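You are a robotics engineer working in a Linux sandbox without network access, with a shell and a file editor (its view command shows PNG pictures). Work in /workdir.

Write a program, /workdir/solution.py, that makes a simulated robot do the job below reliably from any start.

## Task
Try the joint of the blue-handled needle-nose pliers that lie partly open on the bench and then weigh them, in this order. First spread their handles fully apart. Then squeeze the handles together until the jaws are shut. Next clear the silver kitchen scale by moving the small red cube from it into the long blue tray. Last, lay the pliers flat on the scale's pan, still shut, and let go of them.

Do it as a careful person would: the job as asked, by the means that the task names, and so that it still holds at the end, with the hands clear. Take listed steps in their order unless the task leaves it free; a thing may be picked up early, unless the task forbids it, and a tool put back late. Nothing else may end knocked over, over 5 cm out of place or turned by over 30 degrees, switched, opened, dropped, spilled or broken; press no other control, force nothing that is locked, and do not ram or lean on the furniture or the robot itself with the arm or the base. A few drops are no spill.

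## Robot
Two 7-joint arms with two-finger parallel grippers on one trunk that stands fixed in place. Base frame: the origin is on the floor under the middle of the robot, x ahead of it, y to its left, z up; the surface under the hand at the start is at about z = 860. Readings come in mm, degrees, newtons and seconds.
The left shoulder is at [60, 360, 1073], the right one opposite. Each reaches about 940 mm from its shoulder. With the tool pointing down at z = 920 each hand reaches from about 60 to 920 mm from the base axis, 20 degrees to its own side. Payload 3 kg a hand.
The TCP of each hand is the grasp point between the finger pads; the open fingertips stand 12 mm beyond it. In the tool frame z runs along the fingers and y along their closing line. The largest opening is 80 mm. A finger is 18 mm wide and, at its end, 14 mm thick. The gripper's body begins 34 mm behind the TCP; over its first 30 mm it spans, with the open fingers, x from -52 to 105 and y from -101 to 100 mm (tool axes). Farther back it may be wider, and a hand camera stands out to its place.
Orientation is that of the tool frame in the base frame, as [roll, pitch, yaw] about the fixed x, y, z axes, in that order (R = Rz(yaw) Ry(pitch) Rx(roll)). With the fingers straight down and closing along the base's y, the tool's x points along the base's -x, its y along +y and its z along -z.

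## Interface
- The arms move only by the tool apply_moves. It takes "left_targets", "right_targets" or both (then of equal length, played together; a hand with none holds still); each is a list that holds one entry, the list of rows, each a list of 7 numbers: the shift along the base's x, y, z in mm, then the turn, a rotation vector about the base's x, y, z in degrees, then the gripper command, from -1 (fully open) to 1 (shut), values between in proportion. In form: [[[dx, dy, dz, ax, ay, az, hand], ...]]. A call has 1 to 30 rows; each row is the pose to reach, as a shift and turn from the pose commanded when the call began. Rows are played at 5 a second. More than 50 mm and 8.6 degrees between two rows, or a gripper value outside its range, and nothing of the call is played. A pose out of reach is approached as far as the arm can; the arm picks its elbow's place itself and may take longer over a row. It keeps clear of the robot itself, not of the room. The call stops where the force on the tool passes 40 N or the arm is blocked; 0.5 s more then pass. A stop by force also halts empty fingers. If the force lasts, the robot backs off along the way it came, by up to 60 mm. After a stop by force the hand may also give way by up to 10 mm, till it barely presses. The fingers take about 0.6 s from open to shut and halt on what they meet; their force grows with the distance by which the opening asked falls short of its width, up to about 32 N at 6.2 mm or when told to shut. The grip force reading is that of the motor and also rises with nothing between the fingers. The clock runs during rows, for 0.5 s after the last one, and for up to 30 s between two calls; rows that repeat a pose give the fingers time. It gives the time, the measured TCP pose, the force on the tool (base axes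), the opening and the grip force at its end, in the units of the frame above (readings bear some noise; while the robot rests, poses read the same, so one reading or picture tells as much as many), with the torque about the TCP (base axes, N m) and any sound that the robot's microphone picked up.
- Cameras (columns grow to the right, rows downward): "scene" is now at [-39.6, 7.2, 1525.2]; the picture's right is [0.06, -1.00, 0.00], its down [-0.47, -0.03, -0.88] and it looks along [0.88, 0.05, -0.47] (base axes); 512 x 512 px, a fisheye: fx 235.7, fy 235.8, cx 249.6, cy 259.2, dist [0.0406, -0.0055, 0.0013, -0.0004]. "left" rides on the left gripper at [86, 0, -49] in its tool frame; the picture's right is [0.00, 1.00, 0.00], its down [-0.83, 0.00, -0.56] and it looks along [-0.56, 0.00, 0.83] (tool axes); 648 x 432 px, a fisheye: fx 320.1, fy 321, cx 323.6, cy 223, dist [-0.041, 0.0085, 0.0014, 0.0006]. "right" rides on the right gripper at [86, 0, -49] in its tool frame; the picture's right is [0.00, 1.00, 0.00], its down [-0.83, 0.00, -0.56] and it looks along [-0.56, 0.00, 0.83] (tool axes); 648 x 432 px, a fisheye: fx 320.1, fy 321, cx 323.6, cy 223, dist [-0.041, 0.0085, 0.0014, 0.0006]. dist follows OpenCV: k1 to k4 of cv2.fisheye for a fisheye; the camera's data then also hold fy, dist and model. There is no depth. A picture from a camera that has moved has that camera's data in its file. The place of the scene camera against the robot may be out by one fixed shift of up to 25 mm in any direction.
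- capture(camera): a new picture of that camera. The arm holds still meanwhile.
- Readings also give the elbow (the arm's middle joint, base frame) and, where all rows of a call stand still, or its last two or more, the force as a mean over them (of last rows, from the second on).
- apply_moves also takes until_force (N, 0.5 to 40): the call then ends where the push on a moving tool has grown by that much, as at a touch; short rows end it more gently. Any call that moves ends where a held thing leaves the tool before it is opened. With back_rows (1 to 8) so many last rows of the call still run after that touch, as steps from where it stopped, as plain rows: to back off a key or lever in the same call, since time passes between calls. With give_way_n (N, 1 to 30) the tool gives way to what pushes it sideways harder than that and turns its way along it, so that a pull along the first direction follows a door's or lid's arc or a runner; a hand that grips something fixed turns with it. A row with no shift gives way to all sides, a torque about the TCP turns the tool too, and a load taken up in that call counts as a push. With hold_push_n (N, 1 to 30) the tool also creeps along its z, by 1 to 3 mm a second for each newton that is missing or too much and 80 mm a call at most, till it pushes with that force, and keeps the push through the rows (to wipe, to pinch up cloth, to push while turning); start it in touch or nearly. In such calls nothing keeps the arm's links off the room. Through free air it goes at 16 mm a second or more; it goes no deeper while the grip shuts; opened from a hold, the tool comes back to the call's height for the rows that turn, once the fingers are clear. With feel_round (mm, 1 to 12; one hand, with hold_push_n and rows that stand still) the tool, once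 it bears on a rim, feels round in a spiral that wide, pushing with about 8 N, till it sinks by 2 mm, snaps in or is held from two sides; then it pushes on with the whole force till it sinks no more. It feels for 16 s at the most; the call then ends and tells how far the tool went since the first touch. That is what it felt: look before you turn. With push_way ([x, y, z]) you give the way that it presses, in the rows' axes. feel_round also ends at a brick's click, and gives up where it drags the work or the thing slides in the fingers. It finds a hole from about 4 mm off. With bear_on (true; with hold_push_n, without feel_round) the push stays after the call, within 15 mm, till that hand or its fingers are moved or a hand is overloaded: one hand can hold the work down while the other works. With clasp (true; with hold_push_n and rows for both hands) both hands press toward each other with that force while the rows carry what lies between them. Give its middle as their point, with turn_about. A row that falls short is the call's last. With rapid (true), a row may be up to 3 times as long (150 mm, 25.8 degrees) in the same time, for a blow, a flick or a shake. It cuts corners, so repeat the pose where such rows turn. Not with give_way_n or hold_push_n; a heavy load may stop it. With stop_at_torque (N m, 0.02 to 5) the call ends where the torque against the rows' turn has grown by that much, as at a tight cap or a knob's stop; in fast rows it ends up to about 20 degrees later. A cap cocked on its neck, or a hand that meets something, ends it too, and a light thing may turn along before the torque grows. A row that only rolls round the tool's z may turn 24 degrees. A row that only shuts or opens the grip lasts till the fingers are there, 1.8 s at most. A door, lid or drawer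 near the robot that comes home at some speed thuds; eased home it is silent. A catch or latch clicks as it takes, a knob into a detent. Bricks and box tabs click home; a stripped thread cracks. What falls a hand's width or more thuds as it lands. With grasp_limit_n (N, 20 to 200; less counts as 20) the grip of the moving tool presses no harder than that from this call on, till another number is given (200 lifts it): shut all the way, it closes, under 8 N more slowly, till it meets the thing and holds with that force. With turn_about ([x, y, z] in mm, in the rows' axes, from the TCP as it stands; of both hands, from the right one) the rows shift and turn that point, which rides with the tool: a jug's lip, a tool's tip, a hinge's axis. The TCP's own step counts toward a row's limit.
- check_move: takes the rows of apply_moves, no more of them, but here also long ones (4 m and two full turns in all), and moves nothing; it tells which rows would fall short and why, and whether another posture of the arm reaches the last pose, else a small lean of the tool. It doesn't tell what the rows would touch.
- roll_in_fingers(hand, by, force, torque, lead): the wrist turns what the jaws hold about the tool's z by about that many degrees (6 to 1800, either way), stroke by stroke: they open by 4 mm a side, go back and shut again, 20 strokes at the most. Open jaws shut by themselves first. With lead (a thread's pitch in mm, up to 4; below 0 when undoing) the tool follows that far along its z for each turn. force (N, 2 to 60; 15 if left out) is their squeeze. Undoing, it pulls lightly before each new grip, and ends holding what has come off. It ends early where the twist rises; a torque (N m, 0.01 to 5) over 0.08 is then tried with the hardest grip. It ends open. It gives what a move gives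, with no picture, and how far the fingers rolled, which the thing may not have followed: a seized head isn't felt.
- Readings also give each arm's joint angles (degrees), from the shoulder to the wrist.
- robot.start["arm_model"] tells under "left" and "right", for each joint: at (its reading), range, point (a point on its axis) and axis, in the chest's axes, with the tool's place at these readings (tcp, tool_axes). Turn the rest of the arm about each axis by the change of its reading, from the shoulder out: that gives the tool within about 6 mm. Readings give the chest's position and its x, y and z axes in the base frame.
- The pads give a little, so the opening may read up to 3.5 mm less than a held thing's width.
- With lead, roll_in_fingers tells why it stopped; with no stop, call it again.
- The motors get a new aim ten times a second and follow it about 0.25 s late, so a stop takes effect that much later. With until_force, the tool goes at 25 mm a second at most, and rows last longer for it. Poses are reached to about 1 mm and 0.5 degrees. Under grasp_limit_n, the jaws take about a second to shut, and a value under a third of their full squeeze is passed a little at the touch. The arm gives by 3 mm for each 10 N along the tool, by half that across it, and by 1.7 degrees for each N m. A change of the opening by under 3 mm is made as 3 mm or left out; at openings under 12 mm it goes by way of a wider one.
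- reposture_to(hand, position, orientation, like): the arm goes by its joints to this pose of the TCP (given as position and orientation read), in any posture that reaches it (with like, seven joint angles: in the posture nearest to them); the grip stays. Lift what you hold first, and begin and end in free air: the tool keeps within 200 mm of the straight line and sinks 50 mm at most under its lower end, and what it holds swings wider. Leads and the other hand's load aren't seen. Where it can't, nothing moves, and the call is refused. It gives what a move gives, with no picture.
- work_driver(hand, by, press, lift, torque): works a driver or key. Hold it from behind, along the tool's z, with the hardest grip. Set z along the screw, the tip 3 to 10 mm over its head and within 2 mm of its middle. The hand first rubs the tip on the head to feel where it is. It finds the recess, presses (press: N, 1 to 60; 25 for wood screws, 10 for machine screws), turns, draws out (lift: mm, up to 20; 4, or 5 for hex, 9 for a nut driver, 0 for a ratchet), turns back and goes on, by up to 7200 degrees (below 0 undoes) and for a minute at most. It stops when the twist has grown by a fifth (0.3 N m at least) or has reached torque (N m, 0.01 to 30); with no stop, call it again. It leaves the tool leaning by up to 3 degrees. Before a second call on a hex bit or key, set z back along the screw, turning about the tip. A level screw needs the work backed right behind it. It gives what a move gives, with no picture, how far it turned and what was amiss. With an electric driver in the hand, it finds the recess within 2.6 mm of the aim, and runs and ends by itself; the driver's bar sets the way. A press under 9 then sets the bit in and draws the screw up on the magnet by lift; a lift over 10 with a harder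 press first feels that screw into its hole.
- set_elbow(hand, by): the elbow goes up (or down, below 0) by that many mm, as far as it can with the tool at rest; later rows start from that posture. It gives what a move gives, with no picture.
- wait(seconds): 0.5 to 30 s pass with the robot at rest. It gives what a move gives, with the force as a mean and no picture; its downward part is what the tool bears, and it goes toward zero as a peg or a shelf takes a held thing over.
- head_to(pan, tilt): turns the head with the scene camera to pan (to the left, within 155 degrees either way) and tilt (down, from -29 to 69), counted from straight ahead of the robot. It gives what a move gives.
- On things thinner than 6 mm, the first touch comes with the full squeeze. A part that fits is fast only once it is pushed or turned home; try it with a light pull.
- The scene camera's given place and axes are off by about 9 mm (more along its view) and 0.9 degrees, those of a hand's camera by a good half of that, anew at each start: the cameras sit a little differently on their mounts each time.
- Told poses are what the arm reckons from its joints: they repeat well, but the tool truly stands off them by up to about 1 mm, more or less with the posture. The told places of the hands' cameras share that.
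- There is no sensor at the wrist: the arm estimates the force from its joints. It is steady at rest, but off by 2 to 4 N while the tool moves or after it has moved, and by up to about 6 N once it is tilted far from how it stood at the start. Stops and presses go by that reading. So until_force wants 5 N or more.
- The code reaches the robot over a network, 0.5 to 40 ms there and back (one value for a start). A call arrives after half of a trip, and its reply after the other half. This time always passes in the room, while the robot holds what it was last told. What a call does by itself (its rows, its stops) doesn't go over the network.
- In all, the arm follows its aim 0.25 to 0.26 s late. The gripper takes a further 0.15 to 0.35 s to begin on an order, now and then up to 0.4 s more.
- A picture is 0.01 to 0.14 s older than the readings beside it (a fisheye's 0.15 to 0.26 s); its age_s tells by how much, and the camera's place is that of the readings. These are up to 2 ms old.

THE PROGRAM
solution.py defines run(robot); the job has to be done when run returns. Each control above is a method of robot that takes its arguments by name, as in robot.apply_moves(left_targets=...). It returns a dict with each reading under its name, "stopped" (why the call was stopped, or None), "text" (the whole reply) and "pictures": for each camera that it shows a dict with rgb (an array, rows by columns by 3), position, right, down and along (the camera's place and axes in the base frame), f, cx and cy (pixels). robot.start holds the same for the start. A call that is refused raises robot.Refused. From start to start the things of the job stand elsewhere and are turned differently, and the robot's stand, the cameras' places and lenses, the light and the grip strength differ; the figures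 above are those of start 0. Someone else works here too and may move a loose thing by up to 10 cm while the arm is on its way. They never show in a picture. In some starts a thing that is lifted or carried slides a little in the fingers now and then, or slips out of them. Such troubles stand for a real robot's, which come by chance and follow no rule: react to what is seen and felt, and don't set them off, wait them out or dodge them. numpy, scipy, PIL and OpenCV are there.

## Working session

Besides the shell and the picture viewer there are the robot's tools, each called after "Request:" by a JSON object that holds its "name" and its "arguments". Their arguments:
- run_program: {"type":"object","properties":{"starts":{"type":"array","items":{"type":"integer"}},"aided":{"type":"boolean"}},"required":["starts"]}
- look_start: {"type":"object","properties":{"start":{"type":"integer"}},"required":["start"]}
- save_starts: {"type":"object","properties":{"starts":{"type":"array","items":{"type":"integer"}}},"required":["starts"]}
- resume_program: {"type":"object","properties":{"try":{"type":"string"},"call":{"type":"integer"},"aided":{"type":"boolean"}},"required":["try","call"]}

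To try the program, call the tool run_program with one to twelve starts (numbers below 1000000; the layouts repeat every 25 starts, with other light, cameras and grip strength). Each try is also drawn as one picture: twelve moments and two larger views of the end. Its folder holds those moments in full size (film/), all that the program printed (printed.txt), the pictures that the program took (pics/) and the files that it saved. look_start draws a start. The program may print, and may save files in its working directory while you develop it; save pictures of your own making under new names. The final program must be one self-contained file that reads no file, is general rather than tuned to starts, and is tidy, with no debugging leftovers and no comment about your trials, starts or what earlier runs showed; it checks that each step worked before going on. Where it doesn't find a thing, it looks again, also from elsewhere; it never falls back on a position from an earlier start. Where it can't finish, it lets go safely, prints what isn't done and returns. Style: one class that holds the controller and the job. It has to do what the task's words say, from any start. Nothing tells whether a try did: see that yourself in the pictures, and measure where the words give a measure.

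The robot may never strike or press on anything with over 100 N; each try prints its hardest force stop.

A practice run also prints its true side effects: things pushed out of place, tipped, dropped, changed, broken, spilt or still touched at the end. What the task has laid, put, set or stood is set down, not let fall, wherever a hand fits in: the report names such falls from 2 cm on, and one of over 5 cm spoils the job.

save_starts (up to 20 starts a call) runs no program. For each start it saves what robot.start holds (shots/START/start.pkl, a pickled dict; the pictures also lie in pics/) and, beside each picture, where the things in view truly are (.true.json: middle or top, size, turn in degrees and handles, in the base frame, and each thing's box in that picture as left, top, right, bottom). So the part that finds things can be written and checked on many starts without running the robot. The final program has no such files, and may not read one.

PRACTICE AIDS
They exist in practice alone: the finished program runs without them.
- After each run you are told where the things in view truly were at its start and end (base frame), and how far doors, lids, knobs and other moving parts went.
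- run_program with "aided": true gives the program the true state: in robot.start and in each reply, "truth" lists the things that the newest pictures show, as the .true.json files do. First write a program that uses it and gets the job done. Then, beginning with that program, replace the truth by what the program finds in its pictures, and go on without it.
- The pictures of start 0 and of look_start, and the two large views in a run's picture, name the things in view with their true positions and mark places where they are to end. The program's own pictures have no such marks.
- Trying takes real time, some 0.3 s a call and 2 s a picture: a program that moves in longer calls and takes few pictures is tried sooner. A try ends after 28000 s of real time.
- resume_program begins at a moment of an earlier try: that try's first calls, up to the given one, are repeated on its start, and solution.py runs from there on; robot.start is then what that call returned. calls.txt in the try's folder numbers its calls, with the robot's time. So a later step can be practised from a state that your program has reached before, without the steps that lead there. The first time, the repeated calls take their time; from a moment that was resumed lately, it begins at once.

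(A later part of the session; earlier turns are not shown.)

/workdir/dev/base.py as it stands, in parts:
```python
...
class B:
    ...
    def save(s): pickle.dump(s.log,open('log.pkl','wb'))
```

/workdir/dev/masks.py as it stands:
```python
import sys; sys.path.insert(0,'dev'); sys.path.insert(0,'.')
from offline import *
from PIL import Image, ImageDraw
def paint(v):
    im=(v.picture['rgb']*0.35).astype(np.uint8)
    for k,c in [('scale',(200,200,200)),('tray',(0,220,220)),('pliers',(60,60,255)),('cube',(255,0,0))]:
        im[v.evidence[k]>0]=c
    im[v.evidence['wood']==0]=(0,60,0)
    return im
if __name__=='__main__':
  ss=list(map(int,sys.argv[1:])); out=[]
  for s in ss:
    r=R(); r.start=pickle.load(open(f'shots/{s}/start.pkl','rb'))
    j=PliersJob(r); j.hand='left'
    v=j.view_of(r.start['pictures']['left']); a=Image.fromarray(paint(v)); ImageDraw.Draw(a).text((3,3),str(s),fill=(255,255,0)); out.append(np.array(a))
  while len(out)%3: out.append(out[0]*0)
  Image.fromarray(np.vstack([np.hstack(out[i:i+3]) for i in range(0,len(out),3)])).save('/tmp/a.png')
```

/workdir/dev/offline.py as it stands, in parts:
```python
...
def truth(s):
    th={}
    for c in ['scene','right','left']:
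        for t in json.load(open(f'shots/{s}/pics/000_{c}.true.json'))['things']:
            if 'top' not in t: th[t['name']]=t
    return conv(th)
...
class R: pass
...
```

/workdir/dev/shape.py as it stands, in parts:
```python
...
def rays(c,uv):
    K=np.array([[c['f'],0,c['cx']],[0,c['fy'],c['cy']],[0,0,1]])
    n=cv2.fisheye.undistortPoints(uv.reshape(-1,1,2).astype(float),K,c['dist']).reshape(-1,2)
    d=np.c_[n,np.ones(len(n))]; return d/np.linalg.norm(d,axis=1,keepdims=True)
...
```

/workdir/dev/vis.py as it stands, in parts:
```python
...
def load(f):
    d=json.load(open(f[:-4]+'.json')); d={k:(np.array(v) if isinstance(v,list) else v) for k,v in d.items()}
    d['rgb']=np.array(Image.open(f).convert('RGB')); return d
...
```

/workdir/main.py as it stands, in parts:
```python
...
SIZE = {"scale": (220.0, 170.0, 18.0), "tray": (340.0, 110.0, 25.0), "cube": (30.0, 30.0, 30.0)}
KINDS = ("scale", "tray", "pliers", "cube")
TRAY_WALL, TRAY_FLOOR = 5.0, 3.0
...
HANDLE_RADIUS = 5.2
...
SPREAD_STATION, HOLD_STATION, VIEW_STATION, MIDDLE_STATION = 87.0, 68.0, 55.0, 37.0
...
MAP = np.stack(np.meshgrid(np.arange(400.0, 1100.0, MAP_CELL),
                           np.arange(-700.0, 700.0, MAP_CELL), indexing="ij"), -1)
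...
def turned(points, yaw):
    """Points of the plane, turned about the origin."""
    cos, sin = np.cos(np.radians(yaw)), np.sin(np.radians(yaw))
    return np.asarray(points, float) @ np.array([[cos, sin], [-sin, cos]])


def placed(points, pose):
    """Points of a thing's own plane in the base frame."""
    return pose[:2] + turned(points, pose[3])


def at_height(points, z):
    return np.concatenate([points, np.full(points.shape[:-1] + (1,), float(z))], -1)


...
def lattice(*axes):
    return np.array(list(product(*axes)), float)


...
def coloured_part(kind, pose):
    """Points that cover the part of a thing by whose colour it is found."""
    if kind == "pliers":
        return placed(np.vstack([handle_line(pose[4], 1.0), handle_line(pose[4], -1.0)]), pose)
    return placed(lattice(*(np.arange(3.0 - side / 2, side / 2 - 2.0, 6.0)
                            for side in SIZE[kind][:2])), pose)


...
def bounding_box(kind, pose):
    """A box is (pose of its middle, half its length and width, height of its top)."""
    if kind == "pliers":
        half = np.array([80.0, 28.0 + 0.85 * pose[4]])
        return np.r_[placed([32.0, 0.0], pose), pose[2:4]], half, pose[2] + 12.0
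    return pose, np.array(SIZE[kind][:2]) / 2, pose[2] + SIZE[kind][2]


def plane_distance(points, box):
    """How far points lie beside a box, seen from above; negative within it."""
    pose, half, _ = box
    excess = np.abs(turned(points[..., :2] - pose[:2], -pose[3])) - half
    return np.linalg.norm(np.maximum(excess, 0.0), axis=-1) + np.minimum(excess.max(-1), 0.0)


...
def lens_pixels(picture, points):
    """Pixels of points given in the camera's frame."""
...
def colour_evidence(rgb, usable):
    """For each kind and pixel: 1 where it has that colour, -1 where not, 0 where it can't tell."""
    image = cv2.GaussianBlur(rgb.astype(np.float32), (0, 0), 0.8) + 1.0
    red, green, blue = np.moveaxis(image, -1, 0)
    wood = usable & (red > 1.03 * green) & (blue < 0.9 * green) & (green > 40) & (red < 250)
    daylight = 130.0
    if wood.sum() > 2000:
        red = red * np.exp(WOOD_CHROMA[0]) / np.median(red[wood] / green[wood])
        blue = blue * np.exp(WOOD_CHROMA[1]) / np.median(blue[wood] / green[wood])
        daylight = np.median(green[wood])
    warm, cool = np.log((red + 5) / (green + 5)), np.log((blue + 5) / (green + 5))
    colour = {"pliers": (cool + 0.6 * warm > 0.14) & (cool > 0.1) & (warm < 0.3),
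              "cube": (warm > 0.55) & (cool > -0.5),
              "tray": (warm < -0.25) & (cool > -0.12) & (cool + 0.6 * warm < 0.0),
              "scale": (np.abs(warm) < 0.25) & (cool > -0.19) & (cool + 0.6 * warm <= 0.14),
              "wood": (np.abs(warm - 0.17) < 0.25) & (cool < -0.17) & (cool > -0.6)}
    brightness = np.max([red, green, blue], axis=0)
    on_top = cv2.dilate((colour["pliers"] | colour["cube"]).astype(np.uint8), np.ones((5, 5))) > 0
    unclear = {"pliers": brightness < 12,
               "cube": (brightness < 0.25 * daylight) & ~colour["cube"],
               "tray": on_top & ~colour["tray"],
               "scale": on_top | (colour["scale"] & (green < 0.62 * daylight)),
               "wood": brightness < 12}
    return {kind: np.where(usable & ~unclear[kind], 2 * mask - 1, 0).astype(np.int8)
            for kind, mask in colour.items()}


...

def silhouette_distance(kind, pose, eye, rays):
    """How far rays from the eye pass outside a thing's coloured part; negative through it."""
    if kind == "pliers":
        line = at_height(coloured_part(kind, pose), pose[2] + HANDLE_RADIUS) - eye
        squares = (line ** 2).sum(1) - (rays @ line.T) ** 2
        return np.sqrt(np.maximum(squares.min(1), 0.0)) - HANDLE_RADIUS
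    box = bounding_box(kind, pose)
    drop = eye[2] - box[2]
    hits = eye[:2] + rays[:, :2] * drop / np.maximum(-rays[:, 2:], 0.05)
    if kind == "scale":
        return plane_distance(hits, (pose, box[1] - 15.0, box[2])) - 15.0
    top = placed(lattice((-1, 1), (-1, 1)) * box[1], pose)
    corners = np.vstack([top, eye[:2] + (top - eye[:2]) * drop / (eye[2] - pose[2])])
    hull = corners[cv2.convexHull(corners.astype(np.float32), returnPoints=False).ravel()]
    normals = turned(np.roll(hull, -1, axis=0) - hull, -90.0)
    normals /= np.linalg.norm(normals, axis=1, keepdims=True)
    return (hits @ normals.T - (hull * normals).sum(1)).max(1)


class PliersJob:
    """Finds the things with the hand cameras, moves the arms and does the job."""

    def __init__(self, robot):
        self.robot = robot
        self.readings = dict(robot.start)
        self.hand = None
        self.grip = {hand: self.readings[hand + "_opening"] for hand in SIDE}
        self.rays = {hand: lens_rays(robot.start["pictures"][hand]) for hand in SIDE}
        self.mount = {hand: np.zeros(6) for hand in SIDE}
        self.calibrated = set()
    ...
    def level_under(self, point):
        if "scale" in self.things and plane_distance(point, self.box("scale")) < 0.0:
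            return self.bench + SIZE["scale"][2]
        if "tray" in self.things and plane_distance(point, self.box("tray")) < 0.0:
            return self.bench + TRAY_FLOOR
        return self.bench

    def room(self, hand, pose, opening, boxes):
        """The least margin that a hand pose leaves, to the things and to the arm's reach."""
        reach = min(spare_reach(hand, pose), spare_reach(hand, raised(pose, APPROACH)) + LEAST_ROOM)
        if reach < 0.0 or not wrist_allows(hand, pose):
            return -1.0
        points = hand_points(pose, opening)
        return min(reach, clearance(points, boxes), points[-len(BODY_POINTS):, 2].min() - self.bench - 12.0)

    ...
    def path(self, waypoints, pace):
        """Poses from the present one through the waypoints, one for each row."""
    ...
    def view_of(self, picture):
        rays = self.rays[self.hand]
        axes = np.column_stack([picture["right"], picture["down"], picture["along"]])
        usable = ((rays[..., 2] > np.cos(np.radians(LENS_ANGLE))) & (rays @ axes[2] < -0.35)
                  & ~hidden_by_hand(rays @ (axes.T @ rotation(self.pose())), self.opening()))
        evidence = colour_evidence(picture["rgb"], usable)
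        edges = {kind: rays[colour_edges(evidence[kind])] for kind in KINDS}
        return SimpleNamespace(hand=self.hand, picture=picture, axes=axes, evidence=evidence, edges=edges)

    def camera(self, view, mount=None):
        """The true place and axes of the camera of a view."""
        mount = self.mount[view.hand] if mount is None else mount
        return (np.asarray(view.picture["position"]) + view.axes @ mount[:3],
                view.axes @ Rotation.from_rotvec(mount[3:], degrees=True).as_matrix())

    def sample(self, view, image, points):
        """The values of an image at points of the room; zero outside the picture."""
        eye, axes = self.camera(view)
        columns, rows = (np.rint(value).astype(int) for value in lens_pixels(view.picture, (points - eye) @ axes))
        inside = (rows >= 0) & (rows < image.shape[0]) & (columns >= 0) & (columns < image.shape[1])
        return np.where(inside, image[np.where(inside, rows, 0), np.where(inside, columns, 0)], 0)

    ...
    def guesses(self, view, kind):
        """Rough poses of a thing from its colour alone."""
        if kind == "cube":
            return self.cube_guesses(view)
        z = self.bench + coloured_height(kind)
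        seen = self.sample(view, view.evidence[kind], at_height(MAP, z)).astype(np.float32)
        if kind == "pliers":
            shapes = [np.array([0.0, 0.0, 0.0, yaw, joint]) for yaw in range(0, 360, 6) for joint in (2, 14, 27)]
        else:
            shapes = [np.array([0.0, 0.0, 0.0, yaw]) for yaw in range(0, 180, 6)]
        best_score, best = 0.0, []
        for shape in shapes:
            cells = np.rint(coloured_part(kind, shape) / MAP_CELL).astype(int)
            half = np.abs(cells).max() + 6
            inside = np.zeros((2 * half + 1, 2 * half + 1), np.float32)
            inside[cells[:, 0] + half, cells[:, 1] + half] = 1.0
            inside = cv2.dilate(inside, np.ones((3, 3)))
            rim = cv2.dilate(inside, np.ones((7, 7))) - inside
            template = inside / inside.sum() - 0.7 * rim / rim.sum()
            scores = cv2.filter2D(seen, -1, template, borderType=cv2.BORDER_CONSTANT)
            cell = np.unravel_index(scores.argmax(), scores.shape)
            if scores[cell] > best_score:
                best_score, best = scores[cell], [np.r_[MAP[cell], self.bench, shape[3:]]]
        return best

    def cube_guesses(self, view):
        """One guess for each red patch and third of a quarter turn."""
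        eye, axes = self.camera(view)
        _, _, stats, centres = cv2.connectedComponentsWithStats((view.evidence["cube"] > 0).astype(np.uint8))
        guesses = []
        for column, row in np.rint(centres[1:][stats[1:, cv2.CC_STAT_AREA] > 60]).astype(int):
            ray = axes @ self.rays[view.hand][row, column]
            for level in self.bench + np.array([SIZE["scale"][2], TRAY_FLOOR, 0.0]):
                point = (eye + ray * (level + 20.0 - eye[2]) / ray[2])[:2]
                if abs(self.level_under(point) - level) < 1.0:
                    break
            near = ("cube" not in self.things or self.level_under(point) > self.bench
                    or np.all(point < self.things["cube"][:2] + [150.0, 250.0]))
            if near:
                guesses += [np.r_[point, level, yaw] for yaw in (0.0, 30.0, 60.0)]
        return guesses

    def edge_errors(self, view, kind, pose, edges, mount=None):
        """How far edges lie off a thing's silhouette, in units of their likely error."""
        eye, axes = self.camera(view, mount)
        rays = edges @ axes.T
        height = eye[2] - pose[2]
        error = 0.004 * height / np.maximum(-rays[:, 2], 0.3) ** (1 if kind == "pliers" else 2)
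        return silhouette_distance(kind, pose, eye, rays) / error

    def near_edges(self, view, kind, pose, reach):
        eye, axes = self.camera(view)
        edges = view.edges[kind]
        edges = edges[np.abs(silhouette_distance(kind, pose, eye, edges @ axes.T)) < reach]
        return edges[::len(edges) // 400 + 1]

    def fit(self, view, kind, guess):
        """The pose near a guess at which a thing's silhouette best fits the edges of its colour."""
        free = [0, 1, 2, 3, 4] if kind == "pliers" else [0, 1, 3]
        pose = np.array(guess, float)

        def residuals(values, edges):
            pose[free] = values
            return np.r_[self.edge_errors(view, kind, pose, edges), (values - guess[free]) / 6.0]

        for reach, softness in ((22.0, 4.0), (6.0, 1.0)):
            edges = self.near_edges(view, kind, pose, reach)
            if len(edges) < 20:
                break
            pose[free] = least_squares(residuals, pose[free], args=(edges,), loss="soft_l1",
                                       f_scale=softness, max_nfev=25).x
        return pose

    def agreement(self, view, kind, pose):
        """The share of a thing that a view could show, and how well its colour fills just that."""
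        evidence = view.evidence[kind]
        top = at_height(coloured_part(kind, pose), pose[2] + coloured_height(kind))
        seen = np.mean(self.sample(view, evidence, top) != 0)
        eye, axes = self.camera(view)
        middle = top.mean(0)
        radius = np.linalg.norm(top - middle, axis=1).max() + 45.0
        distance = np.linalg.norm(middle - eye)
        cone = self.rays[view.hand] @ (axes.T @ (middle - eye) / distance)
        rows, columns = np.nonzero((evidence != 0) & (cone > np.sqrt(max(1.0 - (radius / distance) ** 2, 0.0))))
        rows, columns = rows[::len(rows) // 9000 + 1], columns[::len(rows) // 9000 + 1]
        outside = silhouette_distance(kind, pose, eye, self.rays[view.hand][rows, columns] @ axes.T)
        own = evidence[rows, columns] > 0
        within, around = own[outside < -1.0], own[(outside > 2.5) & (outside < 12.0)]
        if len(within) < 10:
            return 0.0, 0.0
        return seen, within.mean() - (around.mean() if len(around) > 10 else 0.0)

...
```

View /tmp/a.png

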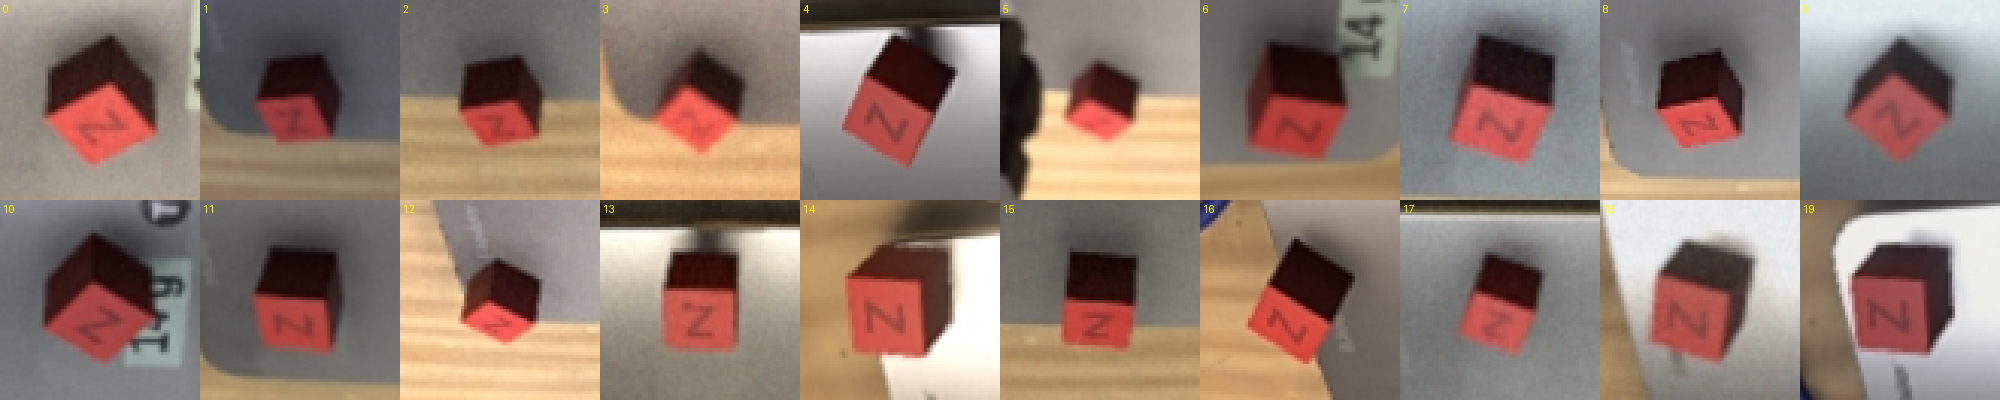

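```bash
cd /workdir; python3 - <<'E'
s=open('main.py').read()
def rep(a,b):
    global s
    assert s.count(a)==1,(s.count(a),a)
    s=s.replace(a,b)
def between(a,b,new):
    global s
    i=s.index(a); j=s.index(b,i); s=s[:i]+new+s[j:]
between('    colour = {"pliers": (cool','    return {kind: np.where(usable','''    reddish = (warm > 0.42) & (cool > -0.45)
    redness = np.where(reddish, red - green, 0.0)
    grey = (np.abs(warm) < 0.25) & (cool > -0.19) & (cool + 0.6 * warm <= 0.14)
    nearby = np.ones((25, 25))
    colour = {"pliers": (cool + 0.6 * warm > 0.14) & (cool > 0.1) & (warm < 0.3),
              "cube": (warm > 0.5) & (redness > np.maximum(0.2 * daylight, 0.5 * cv2.dilate(redness, nearby))),
              "tray": (warm < -0.25) & (cool > -0.12) & (cool + 0.6 * warm < 0.0),
              "scale": grey & (green > np.maximum(0.5 * daylight, 0.5 * cv2.dilate(green * grey, nearby))),
              "wood": (np.abs(warm - 0.17) < 0.25) & (cool < -0.17) & (cool > -0.6) & (green > 0.45 * daylight)}
    black = np.max([red, green, blue], axis=0) < 12
    on_top = cv2.dilate((colour["pliers"] | reddish).astype(np.uint8), np.ones((5, 5))) > 0
    unclear = {"pliers": black, "cube": black, "wood": black,
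               "tray": on_top & ~colour["tray"], "scale": on_top | (grey & ~colour["scale"])}
''')
between('def silhouette_distance','class PliersJob','''def silhouette_distance(kind, pose, eye, rays):
    """How far rays from the eye pass outside a thing's coloured part; negative through it.

    The sides of a box may be too dark to show their colour, so rays that meet them count as zero.
    """
    if kind == "pliers":
        line = at_height(coloured_part(kind, pose), pose[2] + HANDLE_RADIUS) - eye
        squares = (line ** 2).sum(1) - (rays @ line.T) ** 2
        return np.sqrt(np.maximum(squares.min(1), 0.0)) - HANDLE_RADIUS
    _, half, height = bounding_box(kind, pose)
    drop = eye[2] - height
    hits = eye[:2] + rays[:, :2] * drop / np.maximum(-rays[:, 2:], 0.05)
    top = placed(lattice((-1, 1), (-1, 1)) * half, pose)
    corners = np.vstack([top, eye[:2] + (top - eye[:2]) * drop / (eye[2] - pose[2])])
    hull = corners[cv2.convexHull(corners.astype(np.float32), returnPoints=False).ravel()]
    normals = turned(np.roll(hull, -1, axis=0) - hull, -90.0)
    normals /= np.linalg.norm(normals, axis=1, keepdims=True)
    outside = (hits @ normals.T - (hull * normals).sum(1)).max(1)
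    rounding = CORNER_RADIUS[kind]
    inside = plane_distance(hits, (pose, half - rounding, height)) - rounding
    return np.maximum(outside, 0.0) + np.minimum(inside, 0.0)


def softened(errors, scale):
    """Errors whose squares grow only linearly beyond a scale, weighted to count as forty in all."""
    return errors * np.sqrt(80.0 / len(errors) / (1.0 + np.hypot(1.0, errors / scale)))


''')
rep('KINDS = (','CORNER_RADIUS = {"scale": 15.0, "tray": 0.0, "cube": 0.0}\nKINDS = (')
between('    def fit(self','    def agreement','''    def fit(self, view, kind, guess):
        """The pose near a guess at which a thing's silhouette best fits the edges of its colour."""
        free = [0, 1, 2, 3, 4] if kind == "pliers" else [0, 1, 3]
        doubt = np.array([20.0, 20.0, 1.5, 30.0, 30.0])[free]
        pose = np.array(guess, float)
        expected = np.r_[pose[:2], self.level_of(kind, pose), pose[3:]][free]
        pose[2] = self.level_of(kind, pose)

        def residuals(values, edges, scale):
            pose[free] = values
            return np.r_[softened(self.edge_errors(view, kind, pose, edges), scale), (values - expected) / doubt]

        for reach, scale in ((22.0, 4.0), (10.0, 1.5), (5.0, 1.0)):
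            edges = self.near_edges(view, kind, pose, reach)
            if len(edges) < 20:
                break
            pose[free] = least_squares(residuals, pose[free], args=(edges, scale), max_nfev=25).x
        return pose

''')
rep('''    def room(self, hand''','''    def level_of(self, kind, pose):
        """The level that a thing rests on."""
        if kind in ("scale", "tray"):
            return self.bench
        return self.level_under(placed([MIDDLE_STATION if kind == "pliers" else 0.0, 0.0], pose))

    def room(self, hand''')
rep('''        within, around = own[outside < -1.0], own[(outside > 2.5) & (outside < 12.0)]''',
'''        blur = 0.006 * distance
        within, around = own[outside < -min(blur, 2.5)], own[(outside > 2.0 * blur) & (outside < 2.0 * blur + 10.0)]''')
rep('''        seen = self.sample(view, view.evidence[kind], at_height(MAP, z)).astype(np.float32)
''','''        seen = self.sample(view, view.evidence[kind], at_height(MAP, z)).astype(np.float32)
        seen[~self.bench_top(view) & (seen > 0)] = 0.0
''')
rep('''    def cube_guesses(self''','''    def bench_top(self, view):
        """The cells of the map within the outline of the largest wooden area."""
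        wood = (self.sample(view, view.evidence["wood"], at_height(MAP, self.bench)) > 0).astype(np.uint8)
        outlines, _ = cv2.findContours(cv2.morphologyEx(wood, cv2.MORPH_OPEN, np.ones((5, 5))),
                                       cv2.RETR_EXTERNAL, cv2.CHAIN_APPROX_SIMPLE)
        if outlines:
            wood = cv2.fillConvexPoly(np.zeros_like(wood), cv2.convexHull(max(outlines, key=cv2.contourArea)), 1)
        return wood > 0

    def cube_guesses(self''')
rep('template = inside / inside.sum() - 0.7 * rim / rim.sum()','template = inside / inside.sum() - 0.9 * rim / rim.sum()')
open('main.py','w').write(s)
E
python3 dev/offline.py
```

```text
0 scale [-10.4   3.    0.   -0.3] 0.91/0.99 | tray [-3.1 17.7  0.   0.2] 1.00/0.98 | pliers [-7.3  6.7 -0.5  2.2  1.8] 1.00/0.90 | cube [-8.6  2.6  0.  -1.4] 1.00/1.00 1.1s
1 scale NO 0.91/0.87 | tray [ -4.1 -28.8   0.    0.4] 1.00/0.94 | pliers NO 1.00/-0.13 | cube [ 27.5 -19.4 -18.   -0.1] 1.00/1.00 1.0s
2 scale [ 2.4 -1.3  0.   0. ] 0.92/1.00 | tray [ 7.  -0.5  0.  -0.1] 0.97/1.00 | pliers NO 0.95/0.63 | cube [ 2.7 -0.   0.  -0.2] 1.00/1.00 1.0s
3 scale [-0.2 -1.4  0.   0.1] 0.95/1.00 | tray [-2.2 -0.6  0.   0.2] 1.00/0.99 | pliers [ 1.5 -4.8 -0.7 -0.3  0.8] 1.00/1.00 | cube [ 0.7 -2.2  0.  -1.6] 1.00/1.00 1.1s
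4 scale [ 6.6 -8.1  0.   0.8] 0.92/0.97 | tray [  6.3 -16.8   0.   -0.3] 0.91/1.00 | pliers [  7.2 -14.4  -0.2   0.6   1.8] 1.00/1.00 | cube [ 5.3 -6.8  0.   1.3] 1.00/1.00 1.0s
5 scale [-5.2 -0.4  0.   1.1] 0.81/0.99 | tray [-6.4 14.5  0.   0.6] 1.00/1.00 | pliers [ 5.7 -1.  -1.2  1.6  1.2] 1.00/0.88 | cube NO 0.56/0.76 1.0s
6 scale [ 2.5  0.4  0.  -0.2] 0.90/1.00 | tray [ 0.4 10.   0.  -0.7] 0.97/1.00 | pliers NO 1.00/0.71 | cube [ 3.2 -0.6  0.   0.3] 1.00/1.00 1.0s
7 scale [ 5.7 -1.2  0.  -0.1] 0.92/0.96 | tray [ -0.1 -12.4   0.    0.2] 0.99/1.00 | pliers NO 0.00/0.00 | cube [ 6.  -1.3  0.   0.5] 1.00/1.00 1.0s
8 scale [14.2  5.3  0.   0.7] 0.90/1.00 | tray [ 6.2 -1.5  0.  -0.7] 0.83/1.00 | pliers NO 0.00/0.00 | cube [12.3  4.   0.  -2.9] 1.00/1.00 1.0s
9 scale [-6.  -7.1  0.   3.7] 0.94/0.87 | tray [ -4.3 -11.2   0.   -0. ] 1.00/1.00 | pliers NO 0.00/0.00 | cube [-4.  -4.4  0.  -1. ] 1.00/1.00 1.0s
10 scale [-3.4 -1.9  0.  -0.4] 0.89/1.00 | tray [-9.7 -6.9  0.  -0.5] 1.00/1.00 | pliers [-5.9 -8.9 -0.1 -0.5  1.5] 1.00/0.99 | cube [-3.2 -1.2  0.   0.3] 1.00/1.00 1.0s
11 scale [-0.1 -3.8  0.   0.5] 0.90/1.00 | tray [-2.  -4.2  0.  -0. ] 1.00/1.00 | pliers [ 3.6 -9.1 -1.2 -0.5  0.3] 1.00/1.00 | cube [ 0.8 -4.2  0.  -0.1] 1.00/1.00 1.1s
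12 scale [13.9  0.8  0.   1. ] 0.90/1.00 | tray [ 6.5 -5.   0.   2.9] 0.98/0.92 | pliers [16.3 -7.1 -0.3 -0.2  0.9] 1.00/1.00 | cube [14.7 -1.6  0.   6.3] 1.00/1.00 1.0s
13 scale [-15.8  -4.1   0.   -2.2] 0.93/0.96 | tray [-10.3  20.1   0.   -0.1] 0.99/0.97 | pliers NO 1.00/0.59 | cube [-10.   -3.1   0.    1.2] 1.00/1.00 1.1s
14 scale [-4.9 -1.   0.   0.5] 0.94/0.99 | tray [-1.8  8.   0.   0.3] 0.81/1.00 | pliers [ 1.5 -3.7 -0.3  0.6 -0.4] 1.00/1.00 | cube [-0.5 -0.8  0.   0.5] 1.00/1.00 1.1s
15 scale [-5.6 -6.   0.  -0.7] 0.94/0.94 | tray [ 2.6 15.3  0.  -0. ] 1.00/0.97 | pliers [ 1.6  2.4 -0.2 -0.9 -1. ] 1.00/0.97 | cube [-3.6 -5.9  0.   1.3] 1.00/1.00 1.1s
16 scale [-10.7  -0.3   0.   -2. ] 0.89/1.00 | tray [-13.3  15.5   0.   -1. ] 1.00/0.99 | pliers [-8.6  2.6 -0.4 -1.4 -0.3] 1.00/1.00 | cube [-10.8   4.    0.   -0.4] 1.00/1.00 1.1s
17 scale [-7.7 -6.9  0.   0.1] 0.89/1.00 | tray [-7.9 -5.4  0.  -0.3] 0.96/0.95 | pliers NO 0.00/0.00 | cube [-7.8 -7.1  0.   2.4] 1.00/1.00 1.0s
18 scale [-13.3  10.5   0.    0.6] 0.90/0.98 | tray [-0.7 31.4  0.   1. ] 1.00/0.96 | pliers NO 1.00/0.08 | cube [-7.2  9.8  0.   1.2] 1.00/1.00 1.1s
19 scale [-4.6  3.   0.   0.7] 0.90/0.98 | tray [ 4.3 12.1  0.   0.1] 0.72/0.99 | pliers NO 1.00/0.65 | cube [ 2.8  3.6  0.  -1.1] 1.00/1.00 1.1s
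```

```bash
cd /workdir; cat > /tmp/t.py <<'E'
import sys; sys.path.insert(0,'dev'); sys.path.insert(0,'.')
from offline import *
for s in (1,2,6,7,8,13,18,19):
    r=R(); r.start=pickle.load(open(f'shots/{s}/start.pkl','rb')); T=truth(s)
    j=PliersJob(r); j.hand='left'
    v=j.view_of(r.start['pictures']['left'])
    print(s,'truth',T['pliers'], 'bench cells',j.bench_top(v).sum())
    for g in j.guesses(v,'pliers'):
        f=j.fit(v,'pliers',g); print('   guess',g,'fit',f,j.agreement(v,'pliers',f))
    f=j.fit(v,'pliers',T['pliers']); print('   from truth',f,j.agreement(v,'pliers',f))
    if s==1:
      for g in j.guesses(v,'scale'):
        f=j.fit(v,'scale',g); print('   guess',g,'fit',f,j.agreement(v,'scale',f),T['scale'])
E
python3 /tmp/t.py
```

```text
1 truth [ 799.   -23.   860.  -161.8   11.6] bench cells 34786
   guess [799. -42. 860. 198.  14.] fit [797.3 -39.1 859.8 198.4  13.5] (np.float64(1.0), np.float64(0.7203166226912929))
   from truth [ 797.   -38.2  859.8 -160.8   13.5] (np.float64(1.0), np.float64(0.7109375))
   guess [785. 203. 860.   0.] fit [777.8 203.4 860.   -0.1] (np.float64(0.9345238095238095), np.float64(0.65531196533606)) [800. 180. 860.  90.]
2 truth [770.   45.  860.  -14.8  11.6] bench cells 40058
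   guess [778.   38.5 860.  348.   14. ] fit [781.5  31.5 860.1 352.4  22.1] (np.float64(0.9083333333333333), np.float64(0.5552486187845304))
   from truth [764.9  43.1 859.7 -11.5  11.5] (np.float64(0.9833333333333333), np.float64(0.5167958656330749))
6 truth [628.   -2.  860.  -23.8  11.6] bench cells 39744
   guess [631.   0. 860. 336.  14.] fit [627.3   1.6 860.1 336.   14.9] (np.float64(1.0), np.float64(0.6532066508313539))
   from truth [630.2  -4.1 859.  -24.   11.5] (np.float64(1.0), np.float64(0.6822660098522167))
7 truth [691.  -58.  860.    3.2  11.6] bench cells 43084
   guess [694. -70. 860.   6.  14.] fit [692.4 -65.6 860.9   3.8  13.2] (0.0, 0.0)
   from truth [692.4 -65.4 861.    3.7  13.1] (0.0, 0.0)
8 truth [ 799.   -72.   860.  -181.8   11.6] bench cells 29397
   guess [813.  -73.5 860.  180.   14. ] fit [812.1 -71.5 860.6 179.5  12.6] (0.0, 0.0)
   from truth [ 811.8  -71.8  860.7 -180.8   12.6] (0.0, 0.0)
13 truth [695.  -46.  860.   -7.8  11.6] bench cells 35379
   guess [687. -42. 860. 348.  14.] fit [688.3 -41.1 859.8 346.1  11.8] (np.float64(1.0), np.float64(0.6885245901639344))
   from truth [688.6 -48.2 859.7  -4.9   9. ] (np.float64(1.0), np.float64(0.6930379746835443))
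18 truth [ 702.   -41.   860.  -136.8   11.6] bench cells 41255
   guess [697.5 -31.5 860.  222.   14. ] fit [698.  -34.8 859.8 220.4  16.3] (np.float64(1.0), np.float64(0.7115384615384616))
   from truth [ 696.6  -33.1  859.9 -135.5   12.2] (np.float64(1.0), np.float64(0.712707182320442))
19 truth [669.  -24.  860.   14.2  11.6] bench cells 45525
   guess [673.  -17.5 860.   12.   14. ] fit [668.9 -20.8 859.4  14.3  15.6] (np.float64(1.0), np.float64(0.6237288135593221))
   from truth [675.  -21.9 859.9  13.5  11.6] (np.float64(1.0), np.float64(0.6444444444444445))
```

```bash
cd /workdir; cat > /tmp/t.py <<'E'
import sys; sys.path.insert(0,'dev'); sys.path.insert(0,'.')
from masks import *
out=[]
for s in (1,2,6,7,8,13,18,19):
    r=R(); r.start=pickle.load(open(f'shots/{s}/start.pkl','rb')); T=truth(s)
    j=PliersJob(r); j.hand='left'
    v=j.view_of(r.start['pictures']['left'])
    f=j.fit(v,'pliers',T['pliers'])
    eye,axes=j.camera(v)
    c,rr=lens_pixels(v.picture,(at_height(coloured_part('pliers',f),f[2]+5)-eye)@axes)
    cx,cy=int(c.mean()),int(rr.mean()); H=60
    a=cv2.resize(np.pad(v.picture['rgb'],((H,H),(H,H),(0,0)))[cy:cy+2*H,cx:cx+2*H],None,fx=4,fy=4,interpolation=cv2.INTER_NEAREST)
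    e=v.evidence['pliers']; m=np.zeros(e.shape+(3,),np.uint8); m[e>0]=(60,60,255); m[e==0]=(0,120,0)
    b=cv2.resize(np.pad(m,((H,H),(H,H),(0,0)))[cy:cy+2*H,cx:cx+2*H],None,fx=4,fy=4,interpolation=cv2.INTER_NEAREST)
    for x,y in zip(c,rr): cv2.circle(b,(int((x-cx+H+.5)*4),int((y-cy+H+.5)*4)),1,(255,255,0),-1)
    out.append(np.hstack([a,b]))
Image.fromarray(np.vstack([np.hstack(out[i:i+2]) for i in range(0,8,2)])).save('/tmp/a.png')
E
python3 /tmp/t.py
```

```text
(no output)
```

View /tmp/a.png

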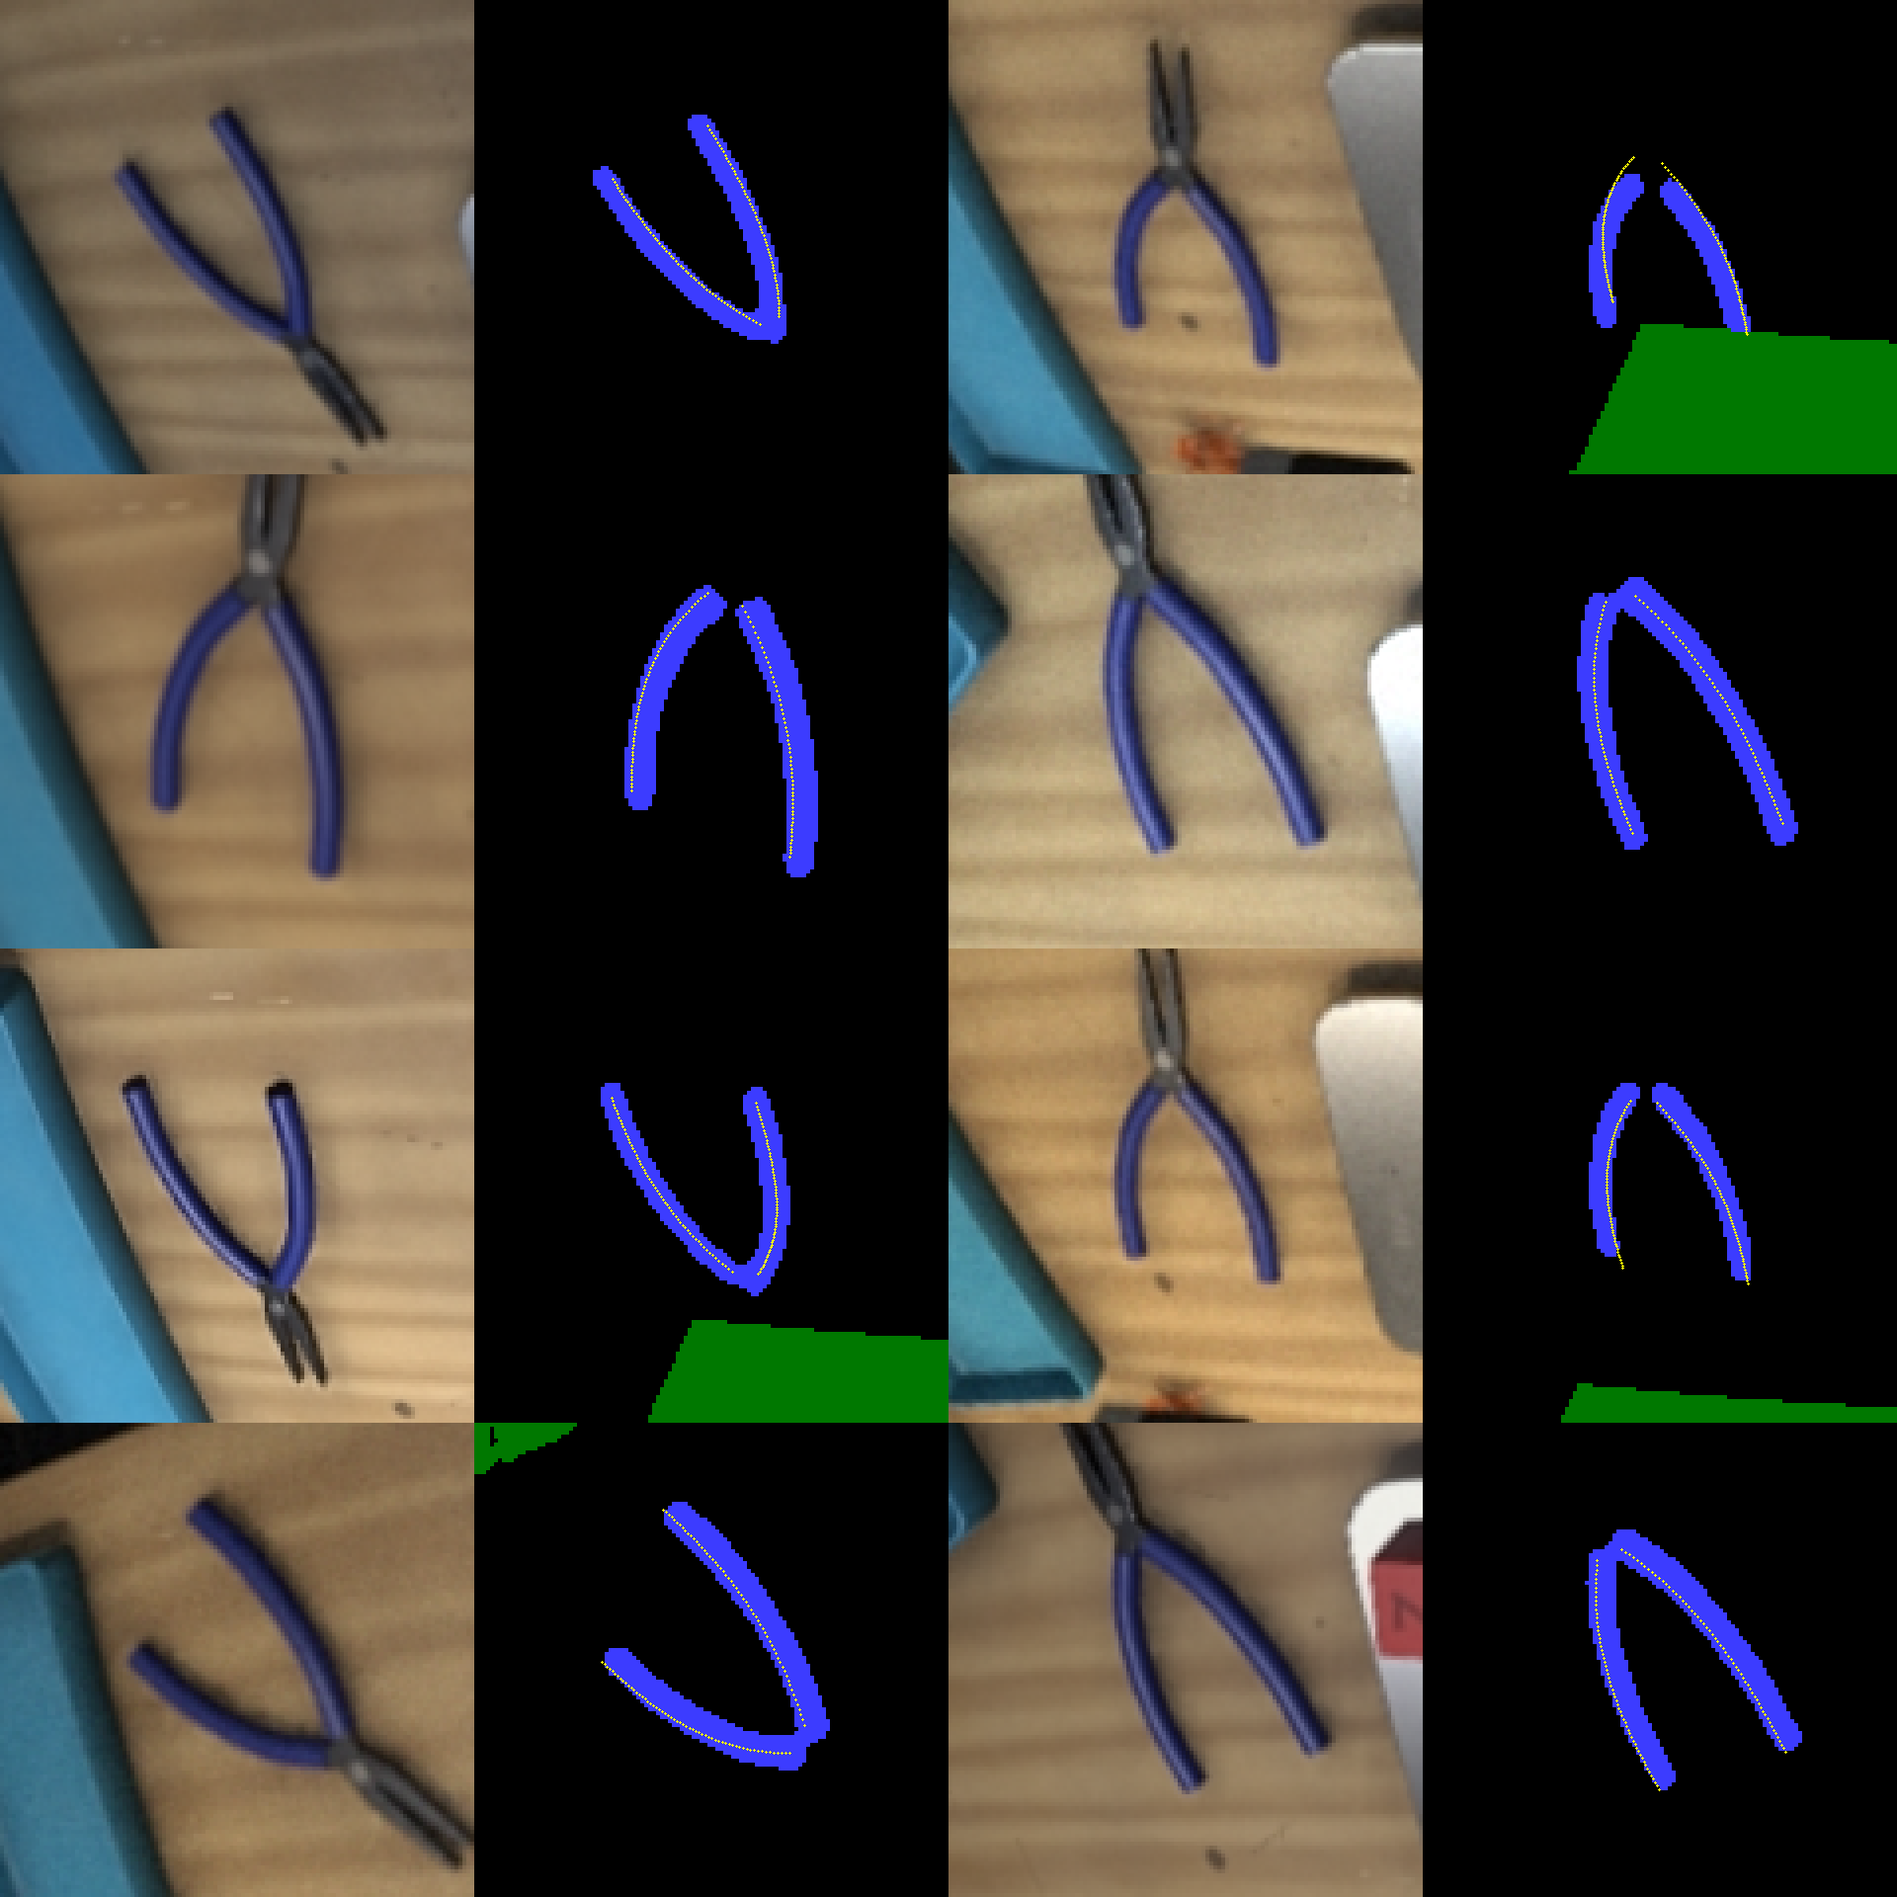

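```bash
cd /workdir; cat shots/7/pics/000_left.json; python3 - <<'E'
s=open('main.py').read()
a='''        axes = np.column_stack([picture["right"], picture["down"], picture["along"]])
'''
assert a in s
s=s.replace(a,'''        axes = Rotation.from_matrix(np.column_stack([picture[name] for name in ("right", "down", "along")])).as_matrix()
''')
open('main.py','w').write(s)
E
python3 dev/offline.py
```

```text
{"position": [577.1, 176.7, 1172.9], "right": [0.0006, 1.0, -0.0002], "down": [0.8267, -0.0004, 0.5625], "along": [0.5625, -0.0005, -0.8267], "f": 320.1, "cx": 323.6, "cy": 223.0, "fy": 321.0, "dist": [-0.041, 0.0085, 0.0014, 0.0006], "model": "fisheye", "age_s": 0.225}0 scale [-10.4   3.    0.   -0.3] 0.91/0.99 | tray [-3.1 17.7  0.   0.2] 1.00/0.98 | pliers [-4.8  5.4 -0.6 -0.5 -0.6] 1.00/0.99 | cube [-8.6  2.6  0.  -1.4] 1.00/1.00 1.1s
1 scale NO 0.92/0.87 | tray [ -3.8 -28.8   0.    0.4] 1.00/0.95 | pliers [ -0.1 -19.6   0.1   0.4   2.4] 1.00/1.00 | cube [ 27.5 -19.4 -18.   -0.1] 1.00/1.00 1.1s
2 scale [ 2.4 -1.3  0.   0. ] 0.92/1.00 | tray [ 7.  -0.6  0.  -0.1] 0.97/1.00 | pliers [ 7.1 -1.8 -0.3 -1.1  0.5] 0.92/0.99 | cube [ 2.7 -0.   0.  -0.2] 1.00/1.00 1.1s
3 scale [-0.2 -1.4  0.   0.1] 0.95/1.00 | tray [-2.2 -0.6  0.   0.2] 1.00/1.00 | pliers [ 1.6 -5.  -0.5 -0.1  0.9] 1.00/1.00 | cube [ 0.7 -2.2  0.  -1.6] 1.00/1.00 1.1s
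4 scale [ 6.6 -8.1  0.   0.8] 0.92/0.97 | tray [  6.3 -16.8   0.   -0.3] 0.91/1.00 | pliers [  7.1 -14.3  -0.1   0.6   1.8] 1.00/1.00 | cube [ 5.3 -6.8  0.   1.3] 1.00/1.00 1.1s
5 scale [-5.2 -0.4  0.   1.1] 0.81/0.99 | tray [-6.4 14.6  0.   0.6] 1.00/1.00 | pliers [ 2.8  0.5 -0.6  1.1 -0.6] 1.00/1.00 | cube NO 0.56/0.76 1.0s
6 scale [ 2.5  0.4  0.  -0.2] 0.90/1.00 | tray [ 0.4 10.   0.  -0.7] 0.97/0.99 | pliers [ 3.5  1.1 -0.6 -0.1 -0. ] 1.00/0.99 | cube [ 3.2 -0.6  0.   0.3] 1.00/1.00 1.0s
7 scale [ 5.6 -1.2  0.  -0.1] 0.92/0.95 | tray [ -0.1 -12.4   0.    0.2] 0.99/1.00 | pliers [ 1.7 -8.2 -0.   0.3  1.6] 1.00/0.99 | cube [ 6.  -1.3  0.   0.5] 1.00/1.00 1.1s
8 scale [14.2  5.3  0.   0.7] 0.90/1.00 | tray [ 7.6 -1.5  0.  -0.6] 0.82/1.00 | pliers [14.2 -1.5 -0.1  0.3  1. ] 1.00/1.00 | cube [12.3  4.   0.  -2.9] 1.00/1.00 1.0s
9 scale [-6.  -7.1  0.   3.7] 0.94/0.88 | tray [ -4.1 -11.2   0.   -0. ] 1.00/1.00 | pliers [ -1.8 -10.7  -0.3  -0.5   1.6] 1.00/1.00 | cube [-4.  -4.4  0.  -1. ] 1.00/1.00 1.1s
10 scale [-3.4 -1.9  0.  -0.4] 0.89/1.00 | tray [-9.7 -6.9  0.  -0.5] 1.00/1.00 | pliers [-6.1 -8.6 -0.  -0.5  1.4] 1.00/1.00 | cube [-3.2 -1.2  0.   0.3] 1.00/1.00 1.1s
11 scale [-0.1 -3.8  0.   0.5] 0.90/1.00 | tray [-2.  -4.3  0.  -0. ] 1.00/0.99 | pliers [ 3.2 -8.7 -0.5 -0.6  0.2] 1.00/1.00 | cube [ 0.8 -4.2  0.  -0.1] 1.00/1.00 1.1s
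12 scale [13.9  0.8  0.   1. ] 0.90/1.00 | tray [ 6.5 -5.   0.   2.9] 0.98/0.92 | pliers [16.1 -6.9 -0.2 -0.1  0.9] 1.00/1.00 | cube [14.7 -1.6  0.   6.3] 1.00/1.00 1.1s
13 scale [-15.8  -4.1   0.   -2.2] 0.93/0.96 | tray [-10.3  20.1   0.   -0.1] 0.99/0.97 | pliers [-11.2   1.8  -0.4  -0.9  -0.8] 1.00/0.98 | cube [-10.   -3.    0.    1.2] 1.00/1.00 1.2s
14 scale [-4.9 -1.   0.   0.5] 0.94/0.99 | tray [-1.8  8.   0.   0.3] 0.81/1.00 | pliers [ 1.7 -3.9 -0.6  0.6 -0.3] 1.00/1.00 | cube [-0.5 -0.9  0.   0.5] 1.00/1.00 1.1s
15 scale [-5.6 -6.   0.  -0.7] 0.94/0.94 | tray [ 2.6 15.3  0.  -0. ] 1.00/0.98 | pliers [ 1.6  2.3 -0.4 -0.8 -1. ] 1.00/0.97 | cube [-3.6 -5.9  0.   1.3] 1.00/1.00 1.1s
16 scale [-10.7  -0.3   0.   -2. ] 0.89/0.99 | tray [-13.4  15.5   0.   -1. ] 1.00/0.99 | pliers [-8.4  2.2 -0.7 -1.5 -0.2] 1.00/1.00 | cube [-10.8   4.    0.   -0.4] 1.00/1.00 1.0s
17 scale [-7.7 -6.9  0.   0.1] 0.89/1.00 | tray [-7.9 -5.4  0.  -0.3] 0.96/0.95 | pliers [-4.1 -9.4 -0.4  0.2  0.6] 1.00/1.00 | cube [-7.7 -7.   0.   2.4] 1.00/1.00 1.0s
18 scale [-13.3  10.5   0.    0.6] 0.90/0.98 | tray [-0.8 31.4  0.   1. ] 1.00/0.96 | pliers [-4.3 11.4 -0.6  0.1 -1.2] 1.00/1.00 | cube [-7.2  9.8  0.   1.2] 1.00/1.00 1.0s
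19 scale [-4.6  3.   0.   0.7] 0.90/0.98 | tray [ 4.3 12.   0.   0.1] 0.72/0.99 | pliers [ 4.9  4.8 -0.4  0.2 -0.8] 1.00/0.98 | cube [ 2.8  3.6  0.  -1.1] 1.00/1.00 1.1s
```

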